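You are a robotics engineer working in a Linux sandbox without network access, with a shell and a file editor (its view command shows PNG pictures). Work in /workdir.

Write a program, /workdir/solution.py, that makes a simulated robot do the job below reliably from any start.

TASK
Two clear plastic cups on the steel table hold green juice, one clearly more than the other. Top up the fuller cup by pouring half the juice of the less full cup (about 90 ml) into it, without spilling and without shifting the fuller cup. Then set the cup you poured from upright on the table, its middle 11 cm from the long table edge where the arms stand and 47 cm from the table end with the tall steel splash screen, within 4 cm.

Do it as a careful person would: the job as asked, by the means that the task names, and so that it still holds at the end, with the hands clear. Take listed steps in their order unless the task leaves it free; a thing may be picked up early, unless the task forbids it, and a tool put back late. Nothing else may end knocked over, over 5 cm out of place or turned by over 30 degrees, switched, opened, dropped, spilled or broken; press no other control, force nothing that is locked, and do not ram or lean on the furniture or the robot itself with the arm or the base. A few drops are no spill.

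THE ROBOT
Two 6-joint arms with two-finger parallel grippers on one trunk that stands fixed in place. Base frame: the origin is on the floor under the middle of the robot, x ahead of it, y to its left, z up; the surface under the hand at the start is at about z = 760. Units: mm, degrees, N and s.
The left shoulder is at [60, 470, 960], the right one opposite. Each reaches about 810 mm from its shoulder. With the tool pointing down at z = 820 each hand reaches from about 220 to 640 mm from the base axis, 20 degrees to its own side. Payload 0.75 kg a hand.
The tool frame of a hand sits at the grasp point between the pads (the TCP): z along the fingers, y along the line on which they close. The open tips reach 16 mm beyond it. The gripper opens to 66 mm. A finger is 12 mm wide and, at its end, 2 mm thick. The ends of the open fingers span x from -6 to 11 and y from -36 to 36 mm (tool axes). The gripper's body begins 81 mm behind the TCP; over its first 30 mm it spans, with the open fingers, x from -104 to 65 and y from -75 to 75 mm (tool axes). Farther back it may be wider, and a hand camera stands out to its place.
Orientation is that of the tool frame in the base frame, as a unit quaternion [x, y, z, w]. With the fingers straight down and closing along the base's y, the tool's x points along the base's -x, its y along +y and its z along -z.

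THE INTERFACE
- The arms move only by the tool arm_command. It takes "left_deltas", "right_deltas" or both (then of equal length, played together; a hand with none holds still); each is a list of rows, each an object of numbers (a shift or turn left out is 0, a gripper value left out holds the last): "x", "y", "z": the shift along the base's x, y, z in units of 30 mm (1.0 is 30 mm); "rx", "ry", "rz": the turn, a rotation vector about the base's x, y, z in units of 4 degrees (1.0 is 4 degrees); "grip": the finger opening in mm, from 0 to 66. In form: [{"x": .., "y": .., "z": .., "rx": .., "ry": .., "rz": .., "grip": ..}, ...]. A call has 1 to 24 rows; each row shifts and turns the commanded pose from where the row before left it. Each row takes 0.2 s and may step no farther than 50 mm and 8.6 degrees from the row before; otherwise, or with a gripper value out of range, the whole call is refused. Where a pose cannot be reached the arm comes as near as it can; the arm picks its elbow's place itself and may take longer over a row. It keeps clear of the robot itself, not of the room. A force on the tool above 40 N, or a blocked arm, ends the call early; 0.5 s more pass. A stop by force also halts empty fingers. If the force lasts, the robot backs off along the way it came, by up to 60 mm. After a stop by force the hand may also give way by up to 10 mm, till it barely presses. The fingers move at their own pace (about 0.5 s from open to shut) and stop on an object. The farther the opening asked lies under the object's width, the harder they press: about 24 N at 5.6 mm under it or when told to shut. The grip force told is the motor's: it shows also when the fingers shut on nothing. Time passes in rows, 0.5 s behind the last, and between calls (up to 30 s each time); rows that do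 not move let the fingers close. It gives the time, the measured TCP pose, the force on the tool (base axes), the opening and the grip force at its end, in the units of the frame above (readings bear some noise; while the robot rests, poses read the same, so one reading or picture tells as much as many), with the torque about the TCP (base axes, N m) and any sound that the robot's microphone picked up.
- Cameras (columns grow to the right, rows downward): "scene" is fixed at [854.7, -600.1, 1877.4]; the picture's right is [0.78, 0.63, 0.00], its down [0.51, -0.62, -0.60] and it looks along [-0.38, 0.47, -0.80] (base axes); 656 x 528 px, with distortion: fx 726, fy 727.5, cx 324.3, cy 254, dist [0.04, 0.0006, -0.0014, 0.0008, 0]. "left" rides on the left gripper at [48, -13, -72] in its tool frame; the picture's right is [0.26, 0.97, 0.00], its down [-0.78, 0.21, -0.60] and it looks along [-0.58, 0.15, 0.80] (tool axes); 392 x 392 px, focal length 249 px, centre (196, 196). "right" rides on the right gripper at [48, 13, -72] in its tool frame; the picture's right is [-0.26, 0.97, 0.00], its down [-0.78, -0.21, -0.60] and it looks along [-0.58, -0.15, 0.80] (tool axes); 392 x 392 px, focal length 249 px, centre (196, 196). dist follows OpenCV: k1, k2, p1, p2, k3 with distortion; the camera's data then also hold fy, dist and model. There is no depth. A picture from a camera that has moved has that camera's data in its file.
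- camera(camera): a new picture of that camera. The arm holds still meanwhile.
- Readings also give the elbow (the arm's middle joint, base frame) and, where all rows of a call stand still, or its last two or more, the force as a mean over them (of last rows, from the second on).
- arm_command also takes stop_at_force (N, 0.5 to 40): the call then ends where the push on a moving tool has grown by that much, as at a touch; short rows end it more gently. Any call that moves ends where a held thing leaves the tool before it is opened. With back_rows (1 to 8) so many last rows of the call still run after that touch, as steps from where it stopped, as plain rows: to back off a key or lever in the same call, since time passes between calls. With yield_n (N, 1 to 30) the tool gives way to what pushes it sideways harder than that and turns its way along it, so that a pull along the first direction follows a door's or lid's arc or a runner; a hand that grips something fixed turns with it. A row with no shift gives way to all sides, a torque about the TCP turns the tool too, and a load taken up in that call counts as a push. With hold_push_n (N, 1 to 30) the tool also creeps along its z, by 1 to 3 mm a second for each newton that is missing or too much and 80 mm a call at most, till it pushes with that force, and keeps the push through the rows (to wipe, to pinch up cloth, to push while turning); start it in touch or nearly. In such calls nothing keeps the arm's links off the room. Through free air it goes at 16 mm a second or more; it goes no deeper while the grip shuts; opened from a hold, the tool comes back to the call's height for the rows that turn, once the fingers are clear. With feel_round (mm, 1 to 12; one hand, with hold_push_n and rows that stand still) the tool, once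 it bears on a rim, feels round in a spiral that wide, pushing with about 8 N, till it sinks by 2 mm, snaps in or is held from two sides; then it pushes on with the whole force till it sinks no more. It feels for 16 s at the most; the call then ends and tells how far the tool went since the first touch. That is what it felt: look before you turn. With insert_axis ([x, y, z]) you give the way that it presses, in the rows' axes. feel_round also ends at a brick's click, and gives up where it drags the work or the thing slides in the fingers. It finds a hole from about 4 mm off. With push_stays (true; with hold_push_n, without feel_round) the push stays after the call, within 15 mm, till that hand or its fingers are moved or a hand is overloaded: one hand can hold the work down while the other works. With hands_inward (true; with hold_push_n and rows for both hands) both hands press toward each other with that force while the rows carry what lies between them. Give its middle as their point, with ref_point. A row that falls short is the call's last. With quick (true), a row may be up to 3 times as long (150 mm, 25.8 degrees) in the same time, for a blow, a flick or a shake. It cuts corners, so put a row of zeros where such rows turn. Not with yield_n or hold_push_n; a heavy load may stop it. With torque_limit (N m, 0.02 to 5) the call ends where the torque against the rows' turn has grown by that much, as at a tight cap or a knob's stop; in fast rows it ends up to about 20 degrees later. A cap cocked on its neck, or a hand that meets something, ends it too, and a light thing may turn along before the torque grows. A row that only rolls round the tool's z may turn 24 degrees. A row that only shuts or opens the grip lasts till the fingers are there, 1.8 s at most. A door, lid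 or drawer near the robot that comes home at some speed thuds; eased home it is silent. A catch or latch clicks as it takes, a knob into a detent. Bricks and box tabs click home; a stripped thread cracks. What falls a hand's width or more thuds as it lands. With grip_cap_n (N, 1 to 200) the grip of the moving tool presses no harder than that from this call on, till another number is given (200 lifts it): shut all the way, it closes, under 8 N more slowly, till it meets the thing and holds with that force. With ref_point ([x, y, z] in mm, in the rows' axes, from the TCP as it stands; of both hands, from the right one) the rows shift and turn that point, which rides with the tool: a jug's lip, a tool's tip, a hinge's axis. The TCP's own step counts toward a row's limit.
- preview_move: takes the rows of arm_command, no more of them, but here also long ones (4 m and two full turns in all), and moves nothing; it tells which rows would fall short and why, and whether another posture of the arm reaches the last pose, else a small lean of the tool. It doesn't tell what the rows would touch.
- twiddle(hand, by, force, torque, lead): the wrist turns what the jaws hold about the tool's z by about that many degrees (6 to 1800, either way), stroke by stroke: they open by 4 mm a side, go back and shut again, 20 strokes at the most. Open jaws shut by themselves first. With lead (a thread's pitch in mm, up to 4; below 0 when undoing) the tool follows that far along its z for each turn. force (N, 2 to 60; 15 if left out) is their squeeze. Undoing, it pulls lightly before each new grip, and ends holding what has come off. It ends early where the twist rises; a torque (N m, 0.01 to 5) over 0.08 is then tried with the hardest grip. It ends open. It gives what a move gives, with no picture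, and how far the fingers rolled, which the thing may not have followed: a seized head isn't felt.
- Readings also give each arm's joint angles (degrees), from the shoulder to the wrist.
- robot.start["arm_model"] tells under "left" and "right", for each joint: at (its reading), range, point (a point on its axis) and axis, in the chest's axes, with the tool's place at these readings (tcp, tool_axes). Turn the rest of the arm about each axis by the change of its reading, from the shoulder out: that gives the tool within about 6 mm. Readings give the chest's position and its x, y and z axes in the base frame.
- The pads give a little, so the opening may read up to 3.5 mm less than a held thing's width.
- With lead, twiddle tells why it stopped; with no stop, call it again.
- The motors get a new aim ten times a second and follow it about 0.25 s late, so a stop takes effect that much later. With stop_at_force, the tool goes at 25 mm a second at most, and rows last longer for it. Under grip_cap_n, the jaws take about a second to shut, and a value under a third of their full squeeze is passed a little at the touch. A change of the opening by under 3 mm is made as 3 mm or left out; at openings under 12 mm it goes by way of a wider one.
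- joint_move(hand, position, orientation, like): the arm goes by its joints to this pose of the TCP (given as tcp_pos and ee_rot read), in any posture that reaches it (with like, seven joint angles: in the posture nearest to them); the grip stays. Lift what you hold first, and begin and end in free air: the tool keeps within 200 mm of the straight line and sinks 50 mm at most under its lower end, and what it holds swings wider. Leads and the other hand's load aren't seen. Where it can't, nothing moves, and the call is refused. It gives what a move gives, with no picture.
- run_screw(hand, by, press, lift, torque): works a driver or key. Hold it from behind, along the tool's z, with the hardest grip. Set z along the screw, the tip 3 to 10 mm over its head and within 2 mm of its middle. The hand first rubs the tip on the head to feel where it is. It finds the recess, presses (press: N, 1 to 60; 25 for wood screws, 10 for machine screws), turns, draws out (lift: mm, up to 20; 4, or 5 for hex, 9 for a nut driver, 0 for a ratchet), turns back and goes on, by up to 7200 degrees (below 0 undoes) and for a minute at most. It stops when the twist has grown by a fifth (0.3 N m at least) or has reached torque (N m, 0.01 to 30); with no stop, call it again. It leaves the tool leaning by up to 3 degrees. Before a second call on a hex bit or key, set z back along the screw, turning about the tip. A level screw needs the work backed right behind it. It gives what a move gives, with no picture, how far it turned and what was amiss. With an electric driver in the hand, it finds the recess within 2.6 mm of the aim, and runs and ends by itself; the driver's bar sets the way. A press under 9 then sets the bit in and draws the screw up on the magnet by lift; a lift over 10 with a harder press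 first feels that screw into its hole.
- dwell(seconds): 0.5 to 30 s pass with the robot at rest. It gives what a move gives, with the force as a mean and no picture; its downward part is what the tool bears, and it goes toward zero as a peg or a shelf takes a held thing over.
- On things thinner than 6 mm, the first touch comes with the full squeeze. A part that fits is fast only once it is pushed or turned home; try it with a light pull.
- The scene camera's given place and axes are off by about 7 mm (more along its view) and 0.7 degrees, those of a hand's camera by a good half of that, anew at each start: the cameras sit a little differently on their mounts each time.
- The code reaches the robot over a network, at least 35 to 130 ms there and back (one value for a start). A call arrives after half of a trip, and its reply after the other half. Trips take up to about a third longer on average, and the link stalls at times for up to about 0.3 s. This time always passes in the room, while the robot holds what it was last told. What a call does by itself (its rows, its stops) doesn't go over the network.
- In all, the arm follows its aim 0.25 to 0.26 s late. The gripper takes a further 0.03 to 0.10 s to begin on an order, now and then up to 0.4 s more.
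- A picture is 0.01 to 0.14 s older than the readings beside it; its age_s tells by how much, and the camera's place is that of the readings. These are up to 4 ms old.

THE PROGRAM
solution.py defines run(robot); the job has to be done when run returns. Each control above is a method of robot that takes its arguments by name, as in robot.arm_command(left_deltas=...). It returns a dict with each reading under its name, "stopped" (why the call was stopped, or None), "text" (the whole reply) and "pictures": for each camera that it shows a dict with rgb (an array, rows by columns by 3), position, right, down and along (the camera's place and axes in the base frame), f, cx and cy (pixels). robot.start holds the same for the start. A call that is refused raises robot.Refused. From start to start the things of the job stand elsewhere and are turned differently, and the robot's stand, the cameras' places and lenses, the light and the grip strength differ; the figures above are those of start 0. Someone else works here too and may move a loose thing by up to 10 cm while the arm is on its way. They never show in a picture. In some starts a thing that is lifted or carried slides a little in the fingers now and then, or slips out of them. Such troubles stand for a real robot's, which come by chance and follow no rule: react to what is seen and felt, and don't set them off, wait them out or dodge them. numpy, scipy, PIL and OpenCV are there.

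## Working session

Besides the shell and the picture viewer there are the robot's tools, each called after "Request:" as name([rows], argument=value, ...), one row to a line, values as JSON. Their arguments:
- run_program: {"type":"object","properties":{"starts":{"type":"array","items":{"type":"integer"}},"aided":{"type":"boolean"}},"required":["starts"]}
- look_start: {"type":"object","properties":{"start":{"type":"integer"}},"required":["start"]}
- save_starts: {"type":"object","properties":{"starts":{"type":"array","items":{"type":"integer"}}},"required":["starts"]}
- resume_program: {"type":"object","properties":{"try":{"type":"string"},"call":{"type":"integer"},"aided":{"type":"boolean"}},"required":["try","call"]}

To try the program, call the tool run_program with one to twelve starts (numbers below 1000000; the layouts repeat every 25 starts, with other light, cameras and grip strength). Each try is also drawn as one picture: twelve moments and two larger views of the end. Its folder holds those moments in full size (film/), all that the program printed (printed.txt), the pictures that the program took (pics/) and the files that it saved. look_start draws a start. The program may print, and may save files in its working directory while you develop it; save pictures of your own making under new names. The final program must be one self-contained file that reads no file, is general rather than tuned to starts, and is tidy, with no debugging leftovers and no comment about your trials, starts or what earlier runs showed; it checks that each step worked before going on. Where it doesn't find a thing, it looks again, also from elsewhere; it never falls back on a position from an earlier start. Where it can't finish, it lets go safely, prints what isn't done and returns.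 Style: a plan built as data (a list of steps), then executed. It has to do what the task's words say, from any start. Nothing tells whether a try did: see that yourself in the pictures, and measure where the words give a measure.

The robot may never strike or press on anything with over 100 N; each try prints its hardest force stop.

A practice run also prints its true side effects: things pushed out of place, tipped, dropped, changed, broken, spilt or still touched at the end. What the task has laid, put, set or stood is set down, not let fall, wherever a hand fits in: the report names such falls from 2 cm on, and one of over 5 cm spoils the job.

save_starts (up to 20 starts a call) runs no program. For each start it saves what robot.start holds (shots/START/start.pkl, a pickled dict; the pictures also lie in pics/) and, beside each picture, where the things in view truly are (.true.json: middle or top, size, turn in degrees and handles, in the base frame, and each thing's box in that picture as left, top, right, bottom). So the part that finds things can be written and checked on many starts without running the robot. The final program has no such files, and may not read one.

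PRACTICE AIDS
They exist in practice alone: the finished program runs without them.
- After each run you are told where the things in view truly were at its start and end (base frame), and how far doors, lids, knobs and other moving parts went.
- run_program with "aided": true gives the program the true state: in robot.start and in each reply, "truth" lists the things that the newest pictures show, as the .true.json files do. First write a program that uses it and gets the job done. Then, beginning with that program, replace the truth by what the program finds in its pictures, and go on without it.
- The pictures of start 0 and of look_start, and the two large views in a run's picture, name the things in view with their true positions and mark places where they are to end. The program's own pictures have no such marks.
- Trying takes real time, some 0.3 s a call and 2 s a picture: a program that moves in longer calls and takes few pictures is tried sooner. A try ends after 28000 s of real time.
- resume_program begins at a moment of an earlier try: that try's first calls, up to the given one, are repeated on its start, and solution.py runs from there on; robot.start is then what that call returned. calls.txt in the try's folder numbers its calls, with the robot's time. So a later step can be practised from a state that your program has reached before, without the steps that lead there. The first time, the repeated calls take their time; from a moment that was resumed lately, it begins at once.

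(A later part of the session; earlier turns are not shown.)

```bash
cd /workdir; wc -l src/*.py; cat src/a_head.py src/e_kin.py src/f_room.py
```

```text
   70 src/a_head.py
   62 src/b_view.py
  139 src/c_fit.py
  118 src/d_find.py
  164 src/e_kin.py
  219 src/f_room.py
  164 src/g_sight.py
   39 src/h_table.py
  274 src/i_job.py
  498 src/j_pour.py
 1747 total
"""Pour half of the less full cup into the fuller one, and set the cup down at its place.

The hands' cameras find the table's corner and the two cups, by fitting a model of the cup to the pictures. The same
sightings calibrate the soft arms. One hand pinches the rim of the less full cup and tilts it by small steps, while
the other hand's camera reads the level in the fuller cup. PLAN, at the end, lists the steps.

Units are millimetres, degrees and millilitres, in the base frame unless said otherwise.
"""
from contextlib import suppress
from functools import cached_property
from itertools import combinations, count, product
from typing import Callable, NamedTuple

import cv2
import numpy as np
from scipy.optimize import brentq, least_squares
from scipy.spatial.distance import cdist
from scipy.spatial.transform import Rotation

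TABLE_Z = 760.0
UP = np.array([0.0, 0.0, 1.0])

# The cup, in its own frame: origin in the middle of its foot, z along its axis.
CUP_H = 125.0
RIM_R, RIM_Z, BEAD = 45.5, 123.3, 3.5
WALL_R, JUICE_R, TAPER = 28.2, 29.0, 0.121


class Failed(Exception):
    """A step did not work."""


class NoWay(Failed):
    """An empty hand has no free way to where it should go."""


def rot(axis, degrees):
    """Rotation about "x", "y" or "z"; an array of angles gives an array of matrices."""
    angle = np.radians(np.asarray(degrees, float))
    k = "xyz".index(axis)
    i, j = (k + 1) % 3, (k + 2) % 3
    matrix = np.zeros(angle.shape + (3, 3))
    matrix[..., k, k] = 1
    matrix[..., i, i] = matrix[..., j, j] = np.cos(angle)
    matrix[..., j, i] = np.sin(angle)
    matrix[..., i, j] = -np.sin(angle)
    return matrix


def turn_of(matrix):
    return np.degrees(Rotation.from_matrix(matrix).as_rotvec())


def turned(vector):
    return cv2.Rodrigues(np.radians(np.asarray(vector, float)))[0]


def unit(v):
    return v / np.linalg.norm(v, axis=-1, keepdims=True)


def aligning(a, b):
    """The least rotation that takes direction a to direction b."""
    axis = np.cross(a, b)
    sine = np.linalg.norm(axis)
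    return turned(axis / max(sine, 1e-12) * np.degrees(np.arctan2(sine, a @ b)))


def angle_between(a, b):
    return np.degrees(np.arccos(np.clip(unit(a) @ unit(b), -1, 1)))


SIDES = ("left", "right")
SHOULDER = {"left": np.array([60.0, 470.0, 960.0]), "right": np.array([60.0, -470.0, 960.0])}
UPPER_ARM, FOREARM, HAND, ELBOW_OFFSET = 305.9, 300.0, 199.8, 11.31
JOINT_SIGNS = {"left": np.array([-1, 1, 1, -1, 1, -1]), "right": np.ones(6)}

# Balls that cover a hand: x, y, z in its tool frame, and radius.
HAND_BALLS = np.array([(2, y, z, r) for y, z, r in [(28, 6, 12), (34, -22, 17), (40, -54, 24), (50, -100, 33)]
                       for y in (-y, y)]
                      + [(0, 0, -105, 36), (46, 0, -84, 24), (-45, 0, -112, 26), (-80, 0, -104, 36),
                         (0, 0, -150, 44), (0, 0, -200, 50)], float)
FINGER_BALLS = 6


def arm_pose(side, q):
    """Elbow, wrist, TCP and tool axes for joint angles q, or for rows of them."""
    q = np.asarray(q, float)
    base = rot("z", q[..., 0])
    elbow = SHOULDER[side] + UPPER_ARM * (base @ rot("y", q[..., 1] + ELBOW_OFFSET))[..., 2]
    forearm = base @ rot("y", q[..., 1] + q[..., 2])
    wrist = elbow + FOREARM * forearm[..., 2]
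    tool = forearm @ rot("z", q[..., 3]) @ rot("y", q[..., 4]) @ rot("z", q[..., 5])
    return elbow, wrist, wrist + HAND * tool[..., 2], tool


def joints_for(side, tcp, tool):
    """Joint angles for a pose of the tool, or for rows of them. Out of reach, the elbow is straight."""
    x, y, z = np.moveaxis(tcp - HAND * tool[..., 2] - SHOULDER[side], -1, 0)
    cosine = np.clip((x * x + y * y + z * z - UPPER_ARM ** 2 - FOREARM ** 2) / (2 * UPPER_ARM * FOREARM), -1, 1)
    bend = np.arccos(cosine)
    lift = np.arctan2(np.hypot(x, y), z) - np.arctan2(FOREARM * np.sin(bend), UPPER_ARM + FOREARM * cosine)
    heading, lift, bend = np.degrees([np.arctan2(y, x), lift, bend])
    m = np.swapaxes(rot("z", heading) @ rot("y", lift + bend), -1, -2) @ tool
    wrist = np.degrees([np.arctan2(m[..., 1, 2], m[..., 0, 2]), np.arccos(np.clip(m[..., 2, 2], -1, 1)),
                        np.arctan2(m[..., 2, 1], -m[..., 2, 0])])
    return np.stack([heading, lift - ELBOW_OFFSET, bend + ELBOW_OFFSET, *wrist], -1)


def joint_room(q):
    """How far the joints are from their limits, weighed like millimetres.

    A stretched elbow counts as a limit: there the joints' friction reads as a force that stops the arm.
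    """
    _, shoulder, elbow, roll, pitch, spin = np.moveaxis(q, -1, 0)
    return np.min([3 * (70 - shoulder), 3 * (shoulder + 60), 2 * (elbow - 50), 3 * (150 - elbow),
                   3 * (165 - np.abs(roll)), 2.5 * (pitch - 15), 5 * (124 - pitch), 3 * (171 - np.abs(spin))], 0)


def arm_balls(side, q):
    """Centres and radii of balls that cover the arm, the fingers' first."""
    elbow, wrist, tcp, tool = arm_pose(side, q)
    hand = tcp[..., None, :] + HAND_BALLS[:, :3] @ np.swapaxes(tool, -1, -2)
    links = [elbow + share * (wrist - elbow) for share in (0, 0.2, 0.4, 0.6, 0.8)]
    links += [elbow + share * (SHOULDER[side] - elbow) for share in (0.3, 0.6)]
    return np.concatenate([hand, np.stack(links, -2)], -2), np.r_[HAND_BALLS[:, 3], [45.0] * len(links)]


def camera_mount(side):
    """Place and axes of a hand's camera in its tool frame."""
    sign = 1 if side == "left" else -1
    axes = np.array([[0.26 * sign, 0.97, 0], [-0.78, 0.21 * sign, -0.6], [-0.58, 0.15 * sign, 0.8]]).T
    return np.array([48.0, -13.0 * sign, -72.0]), Rotation.from_matrix(axes).as_matrix()


def between(a, b, steps):
    return np.linspace(np.asarray(a, float), np.asarray(b, float), steps)


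class Arm:
    """One arm. Its joint angles are true ones: the readings plus the offsets found by calibration."""

    def __init__(self, robot, side, readings):
        self.robot, self.side, self.readings = robot, side, readings
        self.offsets = np.zeros(6)
        self.resync()

    def __getitem__(self, name):
        return self.readings[f"{self.side}_{name}"]

    @property
    def read_joints(self):
        return np.delete(self["joint angles"], 2) * JOINT_SIGNS[self.side]

    @property
    def joints(self):
        return self.read_joints + self.offsets

    @property
    def pose(self):
        return arm_pose(self.side, self.joints)[2:]

    def resync(self):
        """Take the commanded pose to be the one that leaves the arm at rest where it is."""
        self.trim, self.lean = np.zeros(6), np.zeros(6)
        self.aim = arm_pose(self.side, self.command_for(self.read_joints))[2:]

    def command_for(self, q):
        """What to command so that the soft joints, with their sag and friction, get to the readings q."""
        reach = (306 * np.sin(np.radians(q[1] + ELBOW_OFFSET)) + 200 * np.sin(np.radians(q[1] + q[2]))) / 400
        sag = np.array([0, -1.5 * reach, -0.25, 0, 0, 0])
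        friction = np.array([0.18, 0.25 + 0.9 * abs(reach), 0.48, 0.2, 0.27, 0.24])
        return q + sag + self.trim + friction * self.lean

    def send(self, rows):
        self.readings.update(self.robot.arm_command(**{f"{self.side}_deltas": rows}))
        if self.readings["stopped"]:
            self.resync()
            raise Failed(f"the {self.side} arm was stopped: {self.readings['stopped']}")

    def grip(self, opening):
        self.send([{"grip": float(opening)}, {}])

    def play(self, path, rest=0):
        """One row for each posture of the path, then rows of rest."""
        rows, at = [], self.read_joints
        for q in np.asarray(path) - self.offsets:
            moves = np.abs(q - at) > np.where((q - at) * self.lean < 0, [0.2, 0.3, 0.3, 0.4, 0.4, 0.4], 0.05)
            self.lean = np.where(moves, np.sign(q - at), self.lean)
            at = np.where(moves, q, at)
            tcp, tool = arm_pose(self.side, self.command_for(at))[2:]
            shift, turn = tcp - self.aim[0], turn_of(tool @ self.aim[1].T)
            parts = 1 + int(max(np.linalg.norm(shift) / 48, np.linalg.norm(turn) / 8.3))
            steps = np.r_[shift / 30, turn / 4] / parts
            rows += [dict(zip(("x", "y", "z", "rx", "ry", "rz"), map(float, steps)))] * parts
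            self.aim = tcp, tool
        rows += [{}] * rest
        for chunk in np.array_split(np.arange(len(rows)), 1 + (len(rows) - 1) // 24):
            self.send([rows[k] for k in chunk])
        short = at - self.read_joints
        if np.abs(short).max() > 6:
            self.resync()
            raise Failed(f"the {self.side} arm fell short of its aim")
        return short

    def follow(self, path, pace=(28.0, 5.0), within=None, rest=0):
        """Go along a dense path of postures, at most so many mm and degrees a row, easing in and out.

        With within (mm), go on correcting till the tool is that near the path's end.
        """
        path = np.vstack([self.joints, path])
        _, _, tcp, tool = arm_pose(self.side, path)
        turns = np.linalg.norm(turn_of(tool[1:] @ np.swapaxes(tool[:-1], 1, 2)), axis=1)
        cost = np.max([np.linalg.norm(np.diff(tcp, axis=0), axis=1) / pace[0], turns / pace[1],
                       np.abs(np.diff(path, axis=0)).max(1) / (1.6 * pace[1])], 0)
        done = np.r_[0, np.cumsum(cost + 1e-9)]
        rows = int(np.ceil(done[-1] + min(2.0, done[-1])))
        speeds = np.minimum(np.minimum(np.arange(rows) + 1, rows - np.arange(rows)), 3)
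        marks = np.cumsum(speeds) / speeds.sum() * done[-1]
        short = self.play(np.stack([np.interp(marks, done, column) for column in path.T], 1), rest)
        for _ in range(5):
            self.trim = np.clip(self.trim + 0.9 * np.clip(short, -0.8, 0.8), -2, 2)
            now, axes = self.pose
            miss = np.linalg.norm(now - tcp[-1]), np.linalg.norm(turn_of(axes @ tool[-1].T))
            if within is None or (miss[0] < within and miss[1] < 0.4 * within):
                break
            short = self.play(path[-1:])

    def straight(self, tcp, tool):
        """The postures along a straight line from here to a pose."""
        start, axes = self.pose
        shares = np.linspace(0, 1, 13)[1:, None]
        tools = Rotation.from_rotvec(np.radians(shares * turn_of(tool @ axes.T))).as_matrix() @ axes
        return joints_for(self.side, start + shares * (tcp - start), tools)


# What stands round the work place. Each is a rectangle, grown by a radius, with the height of its top:
# x from, x to, y from, y to, radius, top. x runs from the table's near edge, y from its end with the screen.
FIXTURES = np.array([
    (200, 370, -280, -266, 78, 955),      # juicer
    (315, 315, -273, -273, 38, 995),      # its chute
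    (228, 250, -352, -195, 8, 940),       # its latches
    (120, 200, -305, -240, 5, 845),       # its pulp box
    (435, 435, -626, -626, 50, 980),      # stack of cups
    (473, 473, -488, -488, 36, 912),      # pusher
    (567, 567, -742, -742, 65, 1000),     # straws
    (335, 345, -905, -868, 85, 995),      # jug
    (132, 132, -838, -838, 92, 830),      # cloth
    (0, 300, -1300, -1060, 10, 1230),     # sealer
    (0, 620, -12, 30, 5, 1310),           # splash screen
], float)
STAND = np.array([(-200, 200, -580, 580, 0, 862)], float)
# Where things may stand while the table's corner is not known, in the base frame.
UNSURVEYED = np.array([(240, 1000, -900, 900, 0, 900), (370, 1000, 100, 900, 0, 1000), (470, 1000, -900, 900, 0, 1000),
                       (240, 1000, 450, 900, 0, 1310), (240, 1000, -900, -400, 0, 1230)], float)
# The layer over the table in which a cup may stand anywhere.
CUP_LAYER = np.array([(200, 1000, -900, 900, 0, TABLE_Z + CUP_H)], float)

LIP = np.array([46.0, 0.0, CUP_H])
HEIGHTS = (30.0, 160.0)
BITE = 30.0  # how far the grasp point goes past the rim
STAND_OFF = BITE + 73
SWING = 6.0
LEAST_ROOM, FAIR_ROOM, AMPLE = 3.0, 12.0, 42.0
POUR_TILTS = np.array([0, 20, 45, 58, 70, 80.0])
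NO_BALLS = np.zeros((0, 3)), np.zeros(0)
CUP_BALLS = np.array([(0, 0, z, r) for z, r in [(24, 34), (52, 37), (78, 41), (98, 46)]], float)


def cup_block(place):
    return np.array([(place[0], place[0], place[1], place[1], 48, TABLE_Z + CUP_H)])


def clearance(points, blocks):
    """Distance of each point from the nearest of the blocks."""
    p = points[..., None, :]
    dx = np.maximum(np.maximum(blocks[:, 0] - p[..., 0], p[..., 0] - blocks[:, 1]), 0)
    dy = np.maximum(np.maximum(blocks[:, 2] - p[..., 1], p[..., 1] - blocks[:, 3]), 0)
    aside, above = np.hypot(dx, dy) - blocks[:, 4], p[..., 2] - blocks[:, 5]
    return np.where((aside > 0) & (above > 0), np.hypot(aside, above), np.maximum(aside, above)).min(-1)


def ball_gap(a, b):
    """Least distance from a set of balls, or from each of several, to another set."""
    centres, radii = b[0].reshape(-1, 3), np.broadcast_to(b[1], b[0].shape[:-1]).ravel()
    gaps = (cdist(a[0].reshape(-1, 3), centres) - radii).min(1).reshape(a[0].shape[:-1])
    return (gaps - a[1]).min(-1)


def arm_room(side, q, blocks, cups=(), others=None):
    """How much room the arm has in each posture: to its limits, the table, blocks, cups and other balls."""
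    centres, radii = arm_balls(side, q)
    every = np.vstack([blocks] + [cup_block(place) for place in cups])
    gaps = np.minimum(clearance(centres, every), centres[..., 2] - TABLE_Z) - radii
    room = np.minimum(joint_room(q), gaps.min(-1))
    return room if others is None else np.minimum(room, ball_gap((centres, radii), others) - 15)


class Hold:
    """The pose of the tool in the frame of the cup it holds. The pouring lip is at +x."""

    def __init__(self, side, position, axes):
        self.side, self.position, self.axes = side, position, axes

    @classmethod
    def pinch(cls, side, flip, pitch):
        """Fingers astride the wall, leaning along it by pitch."""
        axes = rot("y", -7.0) @ rot("z", 90 * flip) @ np.diag([1.0, -1.0, -1.0]) @ rot("y", -pitch)
        return cls(side, np.array([-41.5, 5 * np.sign(axes[1, 2]), CUP_H + BITE * axes[2, 2]]), axes)

    def hanging(self):
        """The hold once the lifted cup has swung a little between the pads, toward the line of the fingers."""
        return Hold(self.side, self.position, rot("x", -SWING * np.sign(self.axes[1, 2])) @ self.axes)

    def with_lip(self, lip):
        """The same hold with the lip so many degrees from opposite the pinch, and the turn of the cup's frame."""
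        turn = np.degrees(np.arctan2(-self.position[1], -self.position[0])) + lip
        return Hold(self.side, rot("z", -turn) @ self.position, rot("z", -turn) @ self.axes), turn

    def tool(self, foot, axes):
        return foot + axes @ self.position, axes @ self.axes

    def cup(self, tcp, tool):
        axes = tool @ self.axes.T
        return tcp - axes @ self.position, axes

    def joints(self, foot, axes, back=0.0):
        """The posture that holds the cup there, or that has drawn back from it by so much."""
        tcp, tool = self.tool(foot, axes)
        return joints_for(self.side, tcp - back * tool[..., 2], tool)

    def balls(self, foot, axes):
        """Balls that cover the arm and the cup."""
        centres, radii = arm_balls(self.side, self.joints(foot, axes))
        cup = foot[..., None, :] + CUP_BALLS[:, :3] @ np.swapaxes(axes, -1, -2)
        return np.concatenate([centres, cup], -2), np.r_[radii, CUP_BALLS[:, 3]]

    def room(self, foot, axes, blocks, other_cup, pouring=False):
        """Room for the arm and the cup. While pouring, the cup itself keeps its own distance to the other."""
        cup = foot[..., None, :] + CUP_BALLS[:, :3] @ np.swapaxes(axes, -1, -2)
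        near = blocks if pouring else np.vstack([blocks, cup_block(other_cup)])
        gaps = (clearance(cup, near) - CUP_BALLS[:, 3]).min(-1) + 10
        return np.minimum(gaps, arm_room(self.side, self.joints(foot, axes), blocks, [other_cup]))

    def standing_room(self, place, headings, blocks, other_cup):
        """Room for taking or leaving the cup on the table."""
        foot, axes = standing(place, headings)
        return np.minimum(self.room(foot, axes, blocks, other_cup),
                          arm_room(self.side, self.joints(foot, axes, STAND_OFF), blocks, [other_cup]))


def standing(place, heading, height=0.0):
    """Foot and axes of an upright cup, for one heading or several."""
    axes = rot("z", heading)
    return np.broadcast_to([place[0], place[1], TABLE_Z + height], axes.shape[:-1]), axes


def pouring(target, heading, tilt, height=HEIGHTS[0]):
    """Foot and axes of the cup that pours into the one at target. Upright, its foot is at height."""
    heading, tilt = np.broadcast_arrays(heading, tilt)
    back = np.interp(tilt, [0, 45], [80, 17])
    over = np.interp(tilt, [0, 15, 45, 55, 70, 85], [height, max(height - 38, 44), 46, 36, 25, 20])
    axes = rot("z", heading) @ rot("y", tilt)
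    mouth = np.array([target[0], target[1], TABLE_Z + CUP_H])
    lip = mouth + over[..., None] * UP - back[..., None] * rot("z", heading)[..., 0]
    return lip - axes @ LIP, axes


class Way(NamedTuple):
    """A carry at a height, bowed to one side, that ends at a heading; and the least room on it and after it."""

    merit: float
    room: float
    heading: float = 0.0
    height: float = HEIGHTS[0]
    bow: float = 0.0
    lip: float = 0.0


NO_WAY = Way(-np.inf, -np.inf)
HEADINGS = np.arange(-180.0, 180.0, 15.0)
PITCHES = ((32, 0), (42, 10), (50, 22))  # with their costs: the more the fingers lean, the poorer the pinch
LIPS = (0.0, 20.0, -20.0, 40.0, -40.0)
CARRIES = [(HEIGHTS[0], bow, abs(bow) / 30) for bow in (0, 40, -40, 90, -90)] + [(HEIGHTS[1], 0, 22)]


def carrying(start, heading, end, way):
    """Feet and axes along a carry."""
    shares = np.linspace(0, 1, 14)
    turn = (way.heading - heading + 180) % 360 - 180
    feet = between([*start[:2], TABLE_Z + way.height], [*end[:2], TABLE_Z + way.height], len(shares))
    aside = np.cross(UP, feet[-1] - feet[0])
    feet += way.bow * np.sin(np.pi * shares)[:, None] * aside / max(np.linalg.norm(aside), 20)
    return feet, rot("z", heading + shares * turn)


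def least_after_start(rooms):
    """The least room on a path, not counting a first stretch that only leads out of a tight place."""
    leaving = np.cumprod(np.diff(rooms) > 0).sum()
    return rooms[leaving:].min()


def plan_carry(hold, start, heading, end, end_heading, receiver, blocks, end_room):
    """The best carry: low and straight if that leaves room. end_room is the room there at each of the heights."""
    best, turn = NO_WAY, abs((heading - end_heading + 180) % 360 - 180)
    for height, bow, cost in CARRIES:
        most, cost = min(end_room[HEIGHTS.index(height)], AMPLE), cost + 0.03 * turn
        if most - cost > best.merit:
            way = Way(0, 0, end_heading, height, bow)
            room = min(least_after_start(hold.room(*carrying(start, heading, end, way), blocks, receiver)), most)
            best = max(best, way._replace(merit=room - cost - 3 * max(FAIR_ROOM - room, 0), room=room))
    return best


def plan_rest(hold, start, heading, goal, receiver, blocks, to_beat=-np.inf):
    """The best way to take the held cup to the goal and leave it there."""
    room = hold.standing_room(goal, HEADINGS, blocks, receiver)
    return max((plan_carry(hold, start, heading, goal, HEADINGS[k], receiver, blocks, [room[k]] * 2)
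                for k in np.argsort(-room)[:6] if room[k] > to_beat), default=NO_WAY)


def plan_pour(hold, start, heading, goal, receiver, blocks, to_beat=-np.inf):
    """The best way to take the held cup to the receiver, pour, and still get to the goal."""
    best, tilts = NO_WAY, POUR_TILTS[:, None]
    for lip in LIPS:
        (turned_hold, turn), cost = hold.with_lip(lip), abs(lip) / 8
        room = np.array([turned_hold.room(*pouring(receiver, HEADINGS, tilts, height), blocks, receiver, True).min(0)
                         for height in HEIGHTS])
        for k in np.argsort(-room[0])[:6]:
            if min(room[0, k], AMPLE) - cost < max(best.merit, to_beat, -15):
                break
            beside = pouring(receiver, HEADINGS[k], 0.0)[0]
            there = plan_carry(turned_hold, start, heading + turn, beside, HEADINGS[k], receiver, blocks, room[:, k])
            back = plan_rest(turned_hold, beside, HEADINGS[k], goal, receiver, blocks)
            least = min(there.room, back.room)
            merit = least + there.merit - there.room + back.merit - back.room - cost
            best = max(best, there._replace(merit=merit, room=least, lip=lip))
    return best


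def plan_grasp(source, goal, receiver, blocks, plan_next, least_room, hand_costs):
    """The pinch and the heading that leave most room for all that follows, or None."""
    best, best_merit = None, -np.inf
    for (pitch, cost), side, flip in product(PITCHES, SIDES, (1, -1)):
        hold, cost = Hold.pinch(side, flip, pitch), cost + hand_costs[side]
        room = hold.standing_room(source, HEADINGS, blocks, receiver)
        for k in np.argsort(-room)[:5]:
            if room[k] > max(best_merit + cost, least_room):
                way = plan_next(hold.hanging(), source, HEADINGS[k], goal, receiver, blocks, best_merit + cost)
                merit = way.merit - max(0, way.room - room[k]) - cost
                if way.room > least_room and merit > best_merit:
                    best, best_merit = (hold, HEADINGS[k]), merit
    return best
```

```bash
cd /workdir; cat src/i_job.py src/j_pour.py
```

```text
# Looks at the table's corner: hand, place of its camera, heading of the picture's down, row of the corner.
CORNER_LOOKS = [("left", (450, 250, 1140), 140, 150), ("left", (270, 320, 1190), 0, 70),
                ("right", (300, 80, 1100), 0, 70), ("left", (350, 150, 1140), 120, 150),
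                ("left", (150, 300, 1100), 300, 150), ("right", (400, 50, 1140), 250, 110)]
CORNER_SEARCH = (300, 565), (150, 190)
CUP_SEARCH = (240, -575), (250, 360)


class Known:
    """A cup with juice: its latest sighting, and the levels read in it from near by."""

    def __init__(self, name, sightings):
        best = max(sighting.quality for sighting in sightings)
        self.levels = [sighting.level for sighting in sightings if sighting.quality > best - 0.25]
        self.name, self.seen, self.place = name, sightings[-1], sightings[-1].place
        self.lost, self.checked = False, 0.0

    @property
    def level(self):
        return float(np.median(self.levels))


def other_side(side):
    return SIDES[1 - SIDES.index(side)]


def apart(a, b):
    return np.linalg.norm(a[:2] - b[:2])


class Cell:
    """The robot at its table: moving about safely, and looking."""

    def __init__(self, robot):
        self.robot, self.readings = robot, dict(robot.start)
        self.arms = {side: Arm(robot, side, self.readings) for side in SIDES}
        self.calibration = Calibration()
        self.first_shots = [self.shot(camera, robot.start) for camera in Calibration.CAMERAS]
        self.corner_looks, self.corner_rays = list(CORNER_LOOKS), []
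        self.corner, self.corner_doubt = None, 40.0
        self.cups, self.hold = [], None
        self.poor_eyes = []

    @property
    def blocks(self):
        if self.corner is None:
            return np.vstack([STAND, UNSURVEYED])
        return np.vstack([STAND, FIXTURES + np.r_[np.repeat(self.corner, 2), self.corner_doubt, 0]])

    @property
    def held(self):
        """Foot and axes of the cup in the hand."""
        return self.hold.cup(*self.arms[self.hold.side].pose)

    def room(self, side, q, keep_clear=NO_BALLS):
        """Room for an empty hand, which keeps above all places where a cup could stand."""
        other = other_side(side)
        balls = arm_balls(other, self.arms[other].joints) if self.hold is None else self.hold.balls(*self.held)
        return arm_room(side, q, np.vstack([self.blocks, CUP_LAYER]), others=join_balls(balls, keep_clear))

    def route(self, side, end):
        """A free way for an empty hand to a posture, or None."""
        start = self.arms[side].joints
        needed = min(self.room(side, np.array([start, end])).min() - 4, 22)

        def raised(q, by):
            return q + [0, -by, 0, 0, 0.5 * by * (q[4] < 100), 0]

        def tucked(q):
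            return np.array([q[0], -8, 92, 0, 88, q[5]])

        stops = [[]] + [[raised(start, a), raised(end, b)] for a, b in ((0, 10), (10, 0), (10, 10), (20, 20), (32, 32))]
        stops += [[raised(start, a), tucked(start), tucked(end), raised(end, b)] for a, b in product((0, 15), repeat=2)]
        for way in stops:
            corners = [start, *way, end]
            path = np.vstack([between(a, b, 14) for a, b in zip(corners, corners[1:])])
            if self.room(side, path).min() >= needed:
                return path
        return None

    def go(self, side, postures, within=None):
        """Go to the first of the postures that has a free way."""
        for q in postures:
            if within is None and np.abs(q - self.arms[side].joints).max() < 2:
                return
            path = self.route(side, q)
            if path is not None:
                self.arms[side].follow(path, within=within)
                return
        raise NoWay(f"the {side} arm has no free way")

    def park(self, side, keep_clear=NO_BALLS):
        """Take an empty hand back over the stand."""
        headings = np.array([55, 40, 70, 25, 85, 10]) * JOINT_SIGNS[side][0]
        postures = np.array([[heading, -18, 102, 0, 90, heading] for heading in headings], float)
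        room = np.minimum(self.room(side, postures, keep_clear), 45)
        self.go(side, postures[np.argsort(-room, kind="stable")])

    def eye(self, side):
        tcp, tool = self.arms[side].pose
        return tcp + tool @ camera_mount(side)[0]

    def watch(self, side, scenes, keep_clear=NO_BALLS):
        """Bring a hand's camera to where it best sees the scenes: each is points, their weight and balls in the way."""
        points = np.vstack([scene[0] for scene in scenes])
        middle = (points.min(0) + points.max(0)) / 2
        heading, rise, distance, row = grid(np.arange(0, 360, 15.0), (14, 24, 34, 46, 60),
                                            (240, 300, 370, 450), (80, 150)).T
        eyes = middle + distance[:, None] * (rot("z", heading) @ rot("y", -rise))[..., 0]
        q = looking(side, eyes, middle, row)
        room = self.room(side, q, keep_clear)
        q, eyes, rise, distance, room = (column[room > 18] for column in (q, eyes, rise, distance, room))
        if len(q) == 0:
            raise NoWay(f"the {side} hand has no place to look from")
        merit = sum(weight * in_sight(side, q, marks, hiders).mean(1) for marks, weight, hiders in scenes)
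        merit /= sum(scene[1] for scene in scenes)
        sight_lines = middle + np.linspace(0.2, 1, 8)[:, None, None] * (eyes - middle)
        merit -= 0.3 * (clearance(sight_lines, self.blocks).min(0) < 20)
        merit -= (distance - 240) / 1500 + np.abs(rise - 24) / 300 + np.maximum(35 - room, 0) / 100
        for eye in self.poor_eyes:
            merit -= 0.5 * np.exp(-np.sum((eyes - eye) ** 2, 1) / 90 ** 2)
        self.go(side, q[np.argsort(-merit)[:25]])

    def standing_scene(self, place, weight=1.0, hiders=NO_BALLS):
        balls = [cup_balls(cup.place) for cup in self.cups if apart(cup.place, place) > 60]
        if self.hold is not None:
            balls = [self.hold.balls(*self.held)]
        return cup_marks([*place, TABLE_Z], UP), weight, join_balls(hiders, *balls)

    def shot(self, camera, reply=None):
        picture = (reply or self.robot.camera(camera=camera))["pictures"][camera]
        joints = self.arms[camera].read_joints if camera in SIDES else None
        return Shot(camera, picture, joints, self.calibration.errors[camera])

    def calibrate(self):
        self.calibration.solve()
        for side, arm in self.arms.items():
            arm.offsets = self.calibration.errors[side][:6]

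    def corner_estimates(self):
        places = []
        for shot, offset in self.corner_rays:
            self.calibration.correct(shot)
            ray = shot.axes @ offset
            places.append((shot.origin + ray * (TABLE_Z - shot.origin[2]) / ray[2])[:2])
        return places

    def settle_corner(self, tolerance):
        """Take the corner from the two looks that agree best, if they agree well enough."""
        pair = min(combinations(self.corner_estimates(), 2), key=lambda pair: apart(*pair), default=None)
        if pair is None or apart(*pair) > tolerance:
            return False
        self.corner = np.mean(pair, 0)
        return True

    def find_table(self, tolerance=60.0):
        """Find the corner of the table's near edge and its end with the screen."""
        while not self.settle_corner(tolerance):
            if not self.corner_looks:
                self.corner_looks = list(CORNER_LOOKS)
                raise Failed("the table's corner was not found")
            side, eye, heading, row = self.corner_looks.pop(0)
            guess = np.median(self.corner_estimates() or [CORNER_SEARCH[0]], 0)
            shifts = grid(*[(0, -35, 35)] * 3)
            q = looking(side, eye + shifts, np.r_[guess + [20, -20], TABLE_Z + 20], row, rot("z", heading)[:, 0])
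            if side == "right" or self.calibration.sightings:
                self.park(other_side(side))
            room = self.room(side, q)
            order = np.argsort(np.linalg.norm(shifts, axis=1) / 10 - np.minimum(room, 25))
            if room.max() > 10:
                self.go(side, q[order][room[order] > 10])
                shot = self.shot(side)
                corner, clearness = find_corner(shot, *CORNER_SEARCH)
                if clearness > 0.42:
                    self.corner_rays.append((shot, (corner - shot.origin) @ shot.axes))

    def scan(self, shot, middle, span, tries):
        """Sightings of the cups with juice that stand free on the table within span of middle."""
        fixtures = FIXTURES + np.r_[np.repeat(self.corner, 2), 0, 0]
        return [Sighting(shot, cup) for cup in standing_cups(shot, middle, span, tries)
                if cup.support[RIM] > 0.25 and clearance(cup.foot + 60 * cup.axis, fixtures) > 10]

    def find_cups(self):
        """Find the two cups in the first pictures and look at them with both hands, till each was seen twice."""
        middle, span = self.corner + CUP_SEARCH[0], CUP_SEARCH[1]
        sightings = [sighting for shot in self.first_shots for sighting in self.scan(shot, middle, span, 10)]
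        for looks in range(7):
            groups = self.two_best(sightings)
            near = [[sighting for sighting in group if sighting.shot not in self.first_shots] for group in groups]
            if any(sighting.shot.camera == "left" for group in near for sighting in group):
                self.corner_doubt = 0.0
            self.settle_corner(np.inf)
            if len(near) == 2 and min(map(len, near)) >= (2 if looks < 5 else 1):
                break
            if looks == 6:
                raise Failed("two cups with juice were not found")
            scenes = []
            for group, seen in zip(groups, near):
                hiders = join_balls(NO_BALLS, *[cup_balls(other[-1].place) for other in groups if other is not group])
                scenes.append(self.standing_scene(group[-1].place, 1 / (1 + len(seen)), hiders))
            if len(groups) < 2 or looks > 3:
                scenes += [self.standing_scene(middle + shift, 0.4) for shift in grid((-130, 60), (-130, 130))]
            side = SIDES[looks % 2]
            self.park(other_side(side))
            self.watch(side, scenes)
            self.poor_eyes.append(self.eye(side))
            sightings += self.scan(self.shot(side), middle, span, 10)
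        self.poor_eyes = []
        near.sort(key=lambda group: np.median([sighting.level for sighting in group]))
        self.cups = [Known(name, group) for name, group in zip(("less full cup", "fuller cup"), near)]
        if self.cups[1].level - self.cups[0].level < 5:
            raise Failed("neither cup is clearly fuller")

    def two_best(self, sightings):
        """Group the sightings by cup, keep the two surest groups, and calibrate by them."""
        groups = {}
        for sighting in sightings:
            self.calibration.correct(sighting.shot)
        for sighting in sorted(sightings, key=lambda sighting: -sighting.quality):
            leader = min(groups, key=lambda leader: apart(leader.place, sighting.place), default=None)
            if leader is None or apart(leader.place, sighting.place) > 65:
                leader = sighting
            groups.setdefault(leader, []).append(sighting)

        def sureness(group):
            return sum(s.quality ** 2 * (1 if s.shot in self.first_shots else 3) for s in group)

        best = [sorted(group, key=sightings.index) for group in sorted(groups.values(), key=sureness, reverse=True)[:2]]
        for group in best:
            label = next(Sighting.labels)
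            for sighting in group:
                sighting.label = label
        self.calibration.sightings = sum(best, [])
        self.calibrate()
        return best

    def spot(self, shot, known, levels):
        """A sighting of a known cup with its level between the levels, near its place or where it was moved to."""
        rivals = [cup.place for cup in self.cups if cup is not known and not cup.lost]
        if self.hold is not None:
            rivals = [self.held[0]]
        for span, tries, least in ((20, 3, 0.45), (125, 8, 0.5)):
            for sighting in self.scan(shot, known.place, (span, span), tries):
                if (sighting.quality > least and levels[0] < sighting.level < levels[1]
                        and all(apart(sighting.place, place) > 60 for place in rivals)):
                    return sighting
        return None

    def note(self, known, sighting, stayed=False):
        """Take in a sighting from a new posture. Gives how far the cup is from where it was thought to be."""
        if stayed or apart(sighting.place, known.place) < 15 and not known.lost:
            sighting.label = known.seen.label
        self.calibration.sightings.append(sighting)
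        self.calibrate()
        before = known.place
        known.place = self.calibration.places.get(sighting.label, sighting.place)
        known.seen, known.lost, known.checked = sighting, False, self.readings["t"]
        return apart(known.place, before)

    def locate(self, known, levels, sides):
        """Look for a cup from one place after another."""
        for side in sides:
            if self.hold is None:
                self.park(other_side(side))
            around = [self.standing_scene(known.place + shift, 0.25) for shift in grid((-55, 55), (-55, 55))]
            self.watch(side, [self.standing_scene(known.place)] + around * known.lost)
            sighting = self.spot(self.shot(side), known, levels)
            if sighting is not None:
                self.note(known, sighting)
                return
            self.poor_eyes.append(self.eye(side))
        raise Failed(f"the {known.name} was not found standing on the table")


GOAL = np.array([110.0, -470.0])  # from the table's corner by the screen
GOAL_TOLERANCE = 40.0
ML_PER_DEGREE = 10.0


class Job(Cell):
    """The steps of the job. Each one checks its result, and raises Failed where that is not right."""

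    def __init__(self, robot):
        super().__init__(robot)
        self.pinch = self.grasp_heading = self.way = self.pour_place = self.rest_place = None
        self.near_cup = None
        self.tilt, self.poured, self.stops, self.pours = 0.0, 0.0, 0, 0
        self.topped_up = self.in_place = False
        self.hand_costs = dict.fromkeys(SIDES, 0.0)

    @property
    def source(self):
        return self.cups[0]

    @property
    def receiver(self):
        return self.cups[1]

    @property
    def observer(self):
        return other_side(self.pinch.side)

    @property
    def volume(self):
        """What the less full cup held at first."""
        return juice_volume(self.source.level)

    @property
    def remainder(self):
        return self.volume - max(self.poured, 0)

    @property
    def source_levels(self):
        level = level_for(self.remainder)
        return level - (25 if self.pours and not self.topped_up else 9), level + 9

    @property
    def receiver_levels(self):
        most = level_for(juice_volume(self.receiver.level) + self.volume) if self.pours else self.receiver.level
< truncated lines 322-462 >
... turned(swing * axes[:, 0])
                cups += search_cups(shot, Cup(pivot + turn @ (foot - pivot), turn @ axes[:, 2]),
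                                    grid(*[np.arange(-20, 21, 4.0)] * 3), [level], 2, UP, (8.0, 6.0, 20.0))
        cups = [cup for cup in cups if merit(cup) > merit(near) + 0.1 and apart(cup.mouth, guess.mouth) < 35]
        cup = max(cups, key=merit, default=near)
        return cup if merit(cup) > least and cup.support[RIM] > 0.25 else None

    def see_held(self, shot):
        """Find the held cup and take in how it sits in the hand, trusting the picture less along its line of sight."""
        cup = self.find_held(shot, wide=self.tilt == 0)
        if cup is not None:
            foot, axes = self.held
            tcp, tool = self.arms[self.hold.side].pose
            sight = cup.mouth - shot.origin
            distrust = np.clip(np.linalg.norm(sight) / 600 + 2 * (0.7 - quality(cup)), 0.1, 0.9)
            gain = np.clip(4 * quality(cup) - 1.6, 0, 1) * (np.eye(3) - distrust * np.outer(unit(sight), unit(sight)))
            mouth = foot + CUP_H * axes[:, 2]
            mouth += gain @ (cup.mouth - mouth)
            axes = aligning(axes[:, 2], unit(axes[:, 2] + gain @ (cup.axis - axes[:, 2]))) @ axes
            self.hold = Hold(self.hold.side, (tcp - mouth + CUP_H * axes[:, 2]) @ axes, axes.T @ tool)
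        return cup

    def has_slid(self, shot):
        cup = self.find_held(shot, wide=False, least=0.55)
        foot, axes = self.held
        return cup is not None and shot.aside(cup.mouth, foot + CUP_H * axes[:, 2]) > 11

    def see_receiver(self, new_posture=False):
        """Check that the fuller cup is in its place and read its level. Gives the shot."""
        receiver, (low, high) = self.receiver, self.receiver_levels
        guess, loose, slack = receiver.seen.cup, (2.0, 1.0, 30.0), 5
        if new_posture:
            guess, loose, slack = Cup([*receiver.place, TABLE_Z], UP, guess.level), (8.0, 3.0, 30.0), 16
        for _ in range(2):
            shot = self.shot(self.observer)
            sighting = Sighting(shot, same_cup(shot, guess, loose))
            if new_posture or sighting.quality < 0.5:
                sighting = max([sighting, *self.scan(shot, receiver.place, (16, 16), 3)], key=lambda s: s.quality)
            if (sighting.quality > 0.45 and low < sighting.level < high
                    and shot.aside(sighting.middle, guess.foot + 90 * guess.axis) < slack):
                break
        else:
            receiver.lost = True
            self.poor_eyes.append(self.eye(self.observer))
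            raise Failed("the fuller cup is not seen where it was")
        if new_posture:
            self.note(receiver, sighting, stayed=True)
        receiver.checked = self.readings["t"]
        if self.pours:
            self.poured = juice_volume(sighting.level) - juice_volume(receiver.level)
        else:
            receiver.levels.append(sighting.level)
        return shot

    def carry(self):
        """Have the free hand watch the fuller cup, and bring the held cup beside it."""
        if self.receiver.lost:
            self.locate(self.receiver, self.receiver_levels, [self.observer] * 3)
        self.way = way = plan_pour(self.hold, *self.held_at(), self.goal, self.receiver.place, self.blocks)
        if way.room < self.wanted_room:
            self.hand_costs[self.hold.side] += 10
            self.put_down()
            raise Failed("this grasp leaves too little room to pour")
        self.hold = self.hold.with_lip(way.lip)[0]
        poses = pouring(self.receiver.place, way.heading, np.array([0, 25, 50, 72, 80.0]), way.height)
        scenes = [self.held_scene(poses[0][k], poses[1][k], weight) for k, weight in ((0, 0.5), (2, 1), (3, 1))]
        scenes += [self.receiver_scene(poses[0][k], poses[1][k], weight) for k, weight in ((0, 1), (2, 1.5), (3, 2))]
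        scenes.append(self.receiver_scene(*self.held, 2))
        self.watch(self.observer, scenes, join_balls(self.hold.balls(*poses), self.swept(poses[0][0], way)))
        self.see_receiver(new_posture=True)
        self.take_to(pouring(self.receiver.place, way.heading, 0.0)[0], way)

    def tip(self, tilt, pace, rest=0):
        """Turn the held cup to a tilt, with its lip over the fuller cup."""
        tilts = np.linspace(self.tilt, tilt, 12)
        self.tilt = max(self.tilt, tilt)
        self.move_cup(*pouring(self.pour_place, self.way.heading, tilts, self.way.height), (10, pace), 4, rest)
        self.tilt = tilt

    def lead_in(self):
        """Bring the lip over the fuller cup, short of pouring, and see on the way how the cup sits in the hand."""
        seen = []
        for tilt in (0.0, 25.0, 45.0):
            self.tip(tilt, 3.0)
            shot = self.shot(self.observer) if tilt == 25 else self.see_receiver()
            if tilt > 0 and seen[0] and self.has_slid(shot):
                raise Failed("the cup has slid in the fingers")
            cup = self.see_held(shot)
            seen.append(cup is not None)
            if tilt == 0 and cup is not None and not self.pours and quality(cup) > 0.6:
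                self.source.levels.append(cup.level)
            if tilt == 0 and self.hold.position[2] > CUP_H - 3 and self.stops < 3:
                self.put_down()
                raise Failed("the cup hung by the fingertips")
            poses = pouring(self.pour_place, self.way.heading, POUR_TILTS, self.way.height)
            if self.hold.room(*poses, self.blocks, self.pour_place, pouring=True).min() < LEAST_ROOM:
                raise Failed("the cup hangs so that this way leaves no room to pour")
        if not any(seen):
            self.poor_eyes.append(self.eye(self.observer))
            raise Failed("the held cup is not seen well enough to pour")

    def pour(self):
        """Tilt by small steps, watching the level in the fuller cup, till half the juice is over."""
        self.pour_place = self.receiver.place
        self.lead_in()
        self.pours += 1
        tilt, limit = brim_tilt(self.remainder) - 2, brim_tilt(self.volume / 2) + 3 + 2 * self.pours
        for _ in range(24):
            before = self.poured
            self.tip(min(tilt, limit), 0.8, rest=3)
            shot = self.see_receiver()
            flow, missing = self.poured - before, self.volume / 2 - self.poured
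            if missing < 3.5 + 0.12 * flow or (tilt > limit + 2 and flow < 1):
                break
            if self.pours < 3 and self.has_slid(shot):
                raise Failed("the cup has slid in the fingers")
            tilt += np.clip((missing - 0.7 * flow) / ML_PER_DEGREE, 0.4 * (flow < 2.5), 2.0)
        self.right_cup()

    def right_cup(self):
        """Turn the cup back, letting the last drops fall into the other."""
        if self.tilt > 48:
            self.tip(48.0, 2.0, rest=4)
        self.tip(0.0, 3.0)

    def check_pour(self):
        """Measure what the one cup has gained and the other has lost."""
        cup = self.see_held(self.see_receiver())
        lost = self.poured if cup is None else self.volume - juice_volume(cup.level)
        if abs(lost - self.poured) > 20:
            print(f"the one cup seems to have lost {lost:.0f} ml, the other to have gained {self.poured:.0f} ml")
        if max(self.poured, lost - 10) < self.volume / 2 - 8:
            raise Failed(f"only {self.poured:.0f} ml have gone over")
        self.topped_up = True

    def choose_rest(self):
        """After the pour, the goal or a place close to it. Before, or if the held cup has no way there, a stopover."""
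        near_goal = sorted(self.goal + grid((0, 11, -11), (0, 11, -11)), key=lambda place: apart(place, self.goal))
        self.way = NO_WAY
        for places, enough in ((near_goal * self.topped_up, LEAST_ROOM), (self.stopovers, LEAST_ROOM),
                               ([self.held_at()[0]], -15)):
            for place in places:
                way = plan_rest(self.hold, *self.held_at(), place, self.receiver.place, self.blocks)
                if way.room > self.way.room + 2:
                    self.rest_place, self.way = place, way
                if self.way.room > 1.5 * FAIR_ROOM:
                    break
            if self.way.room > enough:
                return
        raise Failed("there is no free way to a place for the cup")

    def bring(self):
        """Carry the cup to over its place, with the free hand out of its way."""
        if self.receiver.lost or self.readings["t"] - self.receiver.checked > 20:
            self.locate(self.receiver, self.receiver_levels, [self.observer] * 3)
        self.settle_corner(np.inf)
        self.take_to_rest()

    def take_to_rest(self):
        self.choose_rest()
        swept = self.swept(self.rest_place, self.way)
        if ball_gap(arm_balls(self.observer, self.arms[self.observer].joints), swept) < 25:
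            self.park(self.observer, swept)
        self.take_to(self.rest_place, self.way)
        if self.way.height > HEIGHTS[0]:
            self.raise_to(HEIGHTS[0])

    def set_down(self):
        """Lower the cup till the table bears it, and let go."""
        with suppress(NoWay):
            self.see_hanging(self.rest_place, self.way.heading)
        self.lower(self.rest_place, self.way.heading)
        self.let_go()

    def see_hanging(self, place, heading):
        """See how the cup hangs over its place, and set it straight."""
        pose = standing(place, heading, 15)
        leaving = arm_balls(self.hold.side, self.hold.joints(*pose, STAND_OFF))
        for _ in range(2):
            self.watch(self.observer, [self.held_scene(*pose, 1)], join_balls(self.hold.balls(*pose), leaving))
            if self.see_held(self.shot(self.observer)) is not None:
                self.move_cup(*standing(place, [heading], 20.0), (8, 2), within=3)
                self.see_held(self.shot(self.observer))
                return
            self.poor_eyes.append(self.eye(self.observer))

    def lower(self, place, heading):
        """Go down in small steps till the arm lags behind and the table pushes back."""
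        arm, free = self.arms[self.hold.side], []
        self.move_cup(*standing(place, [heading], 13.0), (8, 2))
        for height in np.arange(9.0, -25.0, -3.0):
            self.move_cup(*standing(place, [heading], height), (8, 2))
            push, lag = arm["contact_force"][2], self.held[0][2] - TABLE_Z - height
            if height < 1 and (push - np.median(free) > 5 and lag > 1.5 or lag > 7):
                return
            free.append(push)
        raise Failed("the table was not felt under the cup")

    def let_go(self):
        """Open the fingers and draw them back from the rim."""
        arm = self.arms[self.near_cup]
        if self.hold is not None:
            self.source.place = self.held[0][:2]
        arm.grip(42)
        self.hold, self.tilt, self.source.lost = None, 0.0, True
        tcp, tool = arm.pose
        back = np.clip((TABLE_Z + CUP_H + 50 - tcp[2]) / max(-tool[2, 2], 0.4), 20, STAND_OFF)
        arm.follow(arm.straight(tcp - back * tool[:, 2], tool), (10, 3))
        self.near_cup = None
        arm.grip(66)

    def put_down(self):
        """Stand the cup on the table before its time, to take it anew or to give up."""
        self.stops += 1
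        self.take_to_rest()
        self.set_down()

    def check_place(self):
        """See that the cup stands upright at the goal."""
        self.park(self.pinch.side)
        sighting = self.spot(self.shot(self.observer), self.source, self.source_levels)
        if sighting is None:
            self.locate(self.source, self.source_levels, (self.observer, self.pinch.side) * 2)
        else:
            self.note(self.source, sighting)
        miss = apart(self.source.place, self.goal)
        if miss > 0.55 * GOAL_TOLERANCE:
            raise Failed(f"the cup stands {miss:.0f} mm from its place")
        self.in_place = True

    def clear(self):
        """Take both hands back from the table."""
        for side in SIDES:
            self.park(side)

    def recover(self):
        """After a failure: an upright cup in the hand, or an open hand clear of the cup."""
        if self.holding():
            if self.tilt > 0:
                self.right_cup()
        elif self.near_cup is not None:
            self.let_go()

    def wind_up(self):
        """Put the cup down if it is held, and take the hands back."""
        self.recover()
        if self.hold is not None:
            self.put_down()
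        self.clear()


class Step(NamedTuple):
    """One step: what it does, what it needs, and the step to go on from when it fails."""

    name: str
    action: Callable
    again_from: str
    needs_cup: bool = False
    for_pour: bool = False


PLAN = [
    Step("find the table", Job.find_table, "find the table"),
    Step("find the cups", Job.find_cups, "find the cups"),
    Step("confirm the table", Job.confirm_table, "confirm the table"),
    Step("reach", Job.reach, "reach"),
    Step("grasp", Job.grasp, "reach"),
    Step("lift", Job.lift, "lift", needs_cup=True),
    Step("carry", Job.carry, "carry", needs_cup=True, for_pour=True),
    Step("pour", Job.pour, "carry", needs_cup=True, for_pour=True),
    Step("check the pour", Job.check_pour, "carry", needs_cup=True, for_pour=True),
    Step("bring", Job.bring, "bring", needs_cup=True),
    Step("set down", Job.set_down, "bring", needs_cup=True),
    Step("check the place", Job.check_place, "reach"),
    Step("clear the hands", Job.clear, "clear the hands"),
]
TRIES = 5


def run(robot):
    """Go through the plan. A failed step is tried again a few times before the job is wound up."""
    job, names = Job(robot), [step.name for step in PLAN]
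    failures, k, troubled = dict.fromkeys(names, 0), 0, False
    while k < len(PLAN) and failures[PLAN[k].name] < TRIES:
        step = PLAN[k]
        try:
            if troubled:
                job.recover()
                troubled = False
            if step.needs_cup and job.hold is None:
                k = names.index("check the place" if job.topped_up else "reach")
                continue
            if not (step.for_pour and job.topped_up):
                step.action(job)
            k += 1
        except (Failed, robot.Refused) as trouble:
            print(f"{step.name}: {trouble}")
            failures[step.name] += 1
            troubled = True
            if failures[step.name] < TRIES:
                k = names.index(step.again_from)
    if k < len(PLAN):
        try:
            job.wind_up()
        except (Failed, robot.Refused) as trouble:
            print(f"winding up: {trouble}")
        print("not done: " + ", ".join(names[k:]))
    if job.pours:
        print(f"poured {job.poured:.0f} ml of {job.volume:.0f} ml")
    if job.in_place:
        print(f"the cup stands {apart(job.source.place, job.corner + GOAL):.0f} mm from its place")
```

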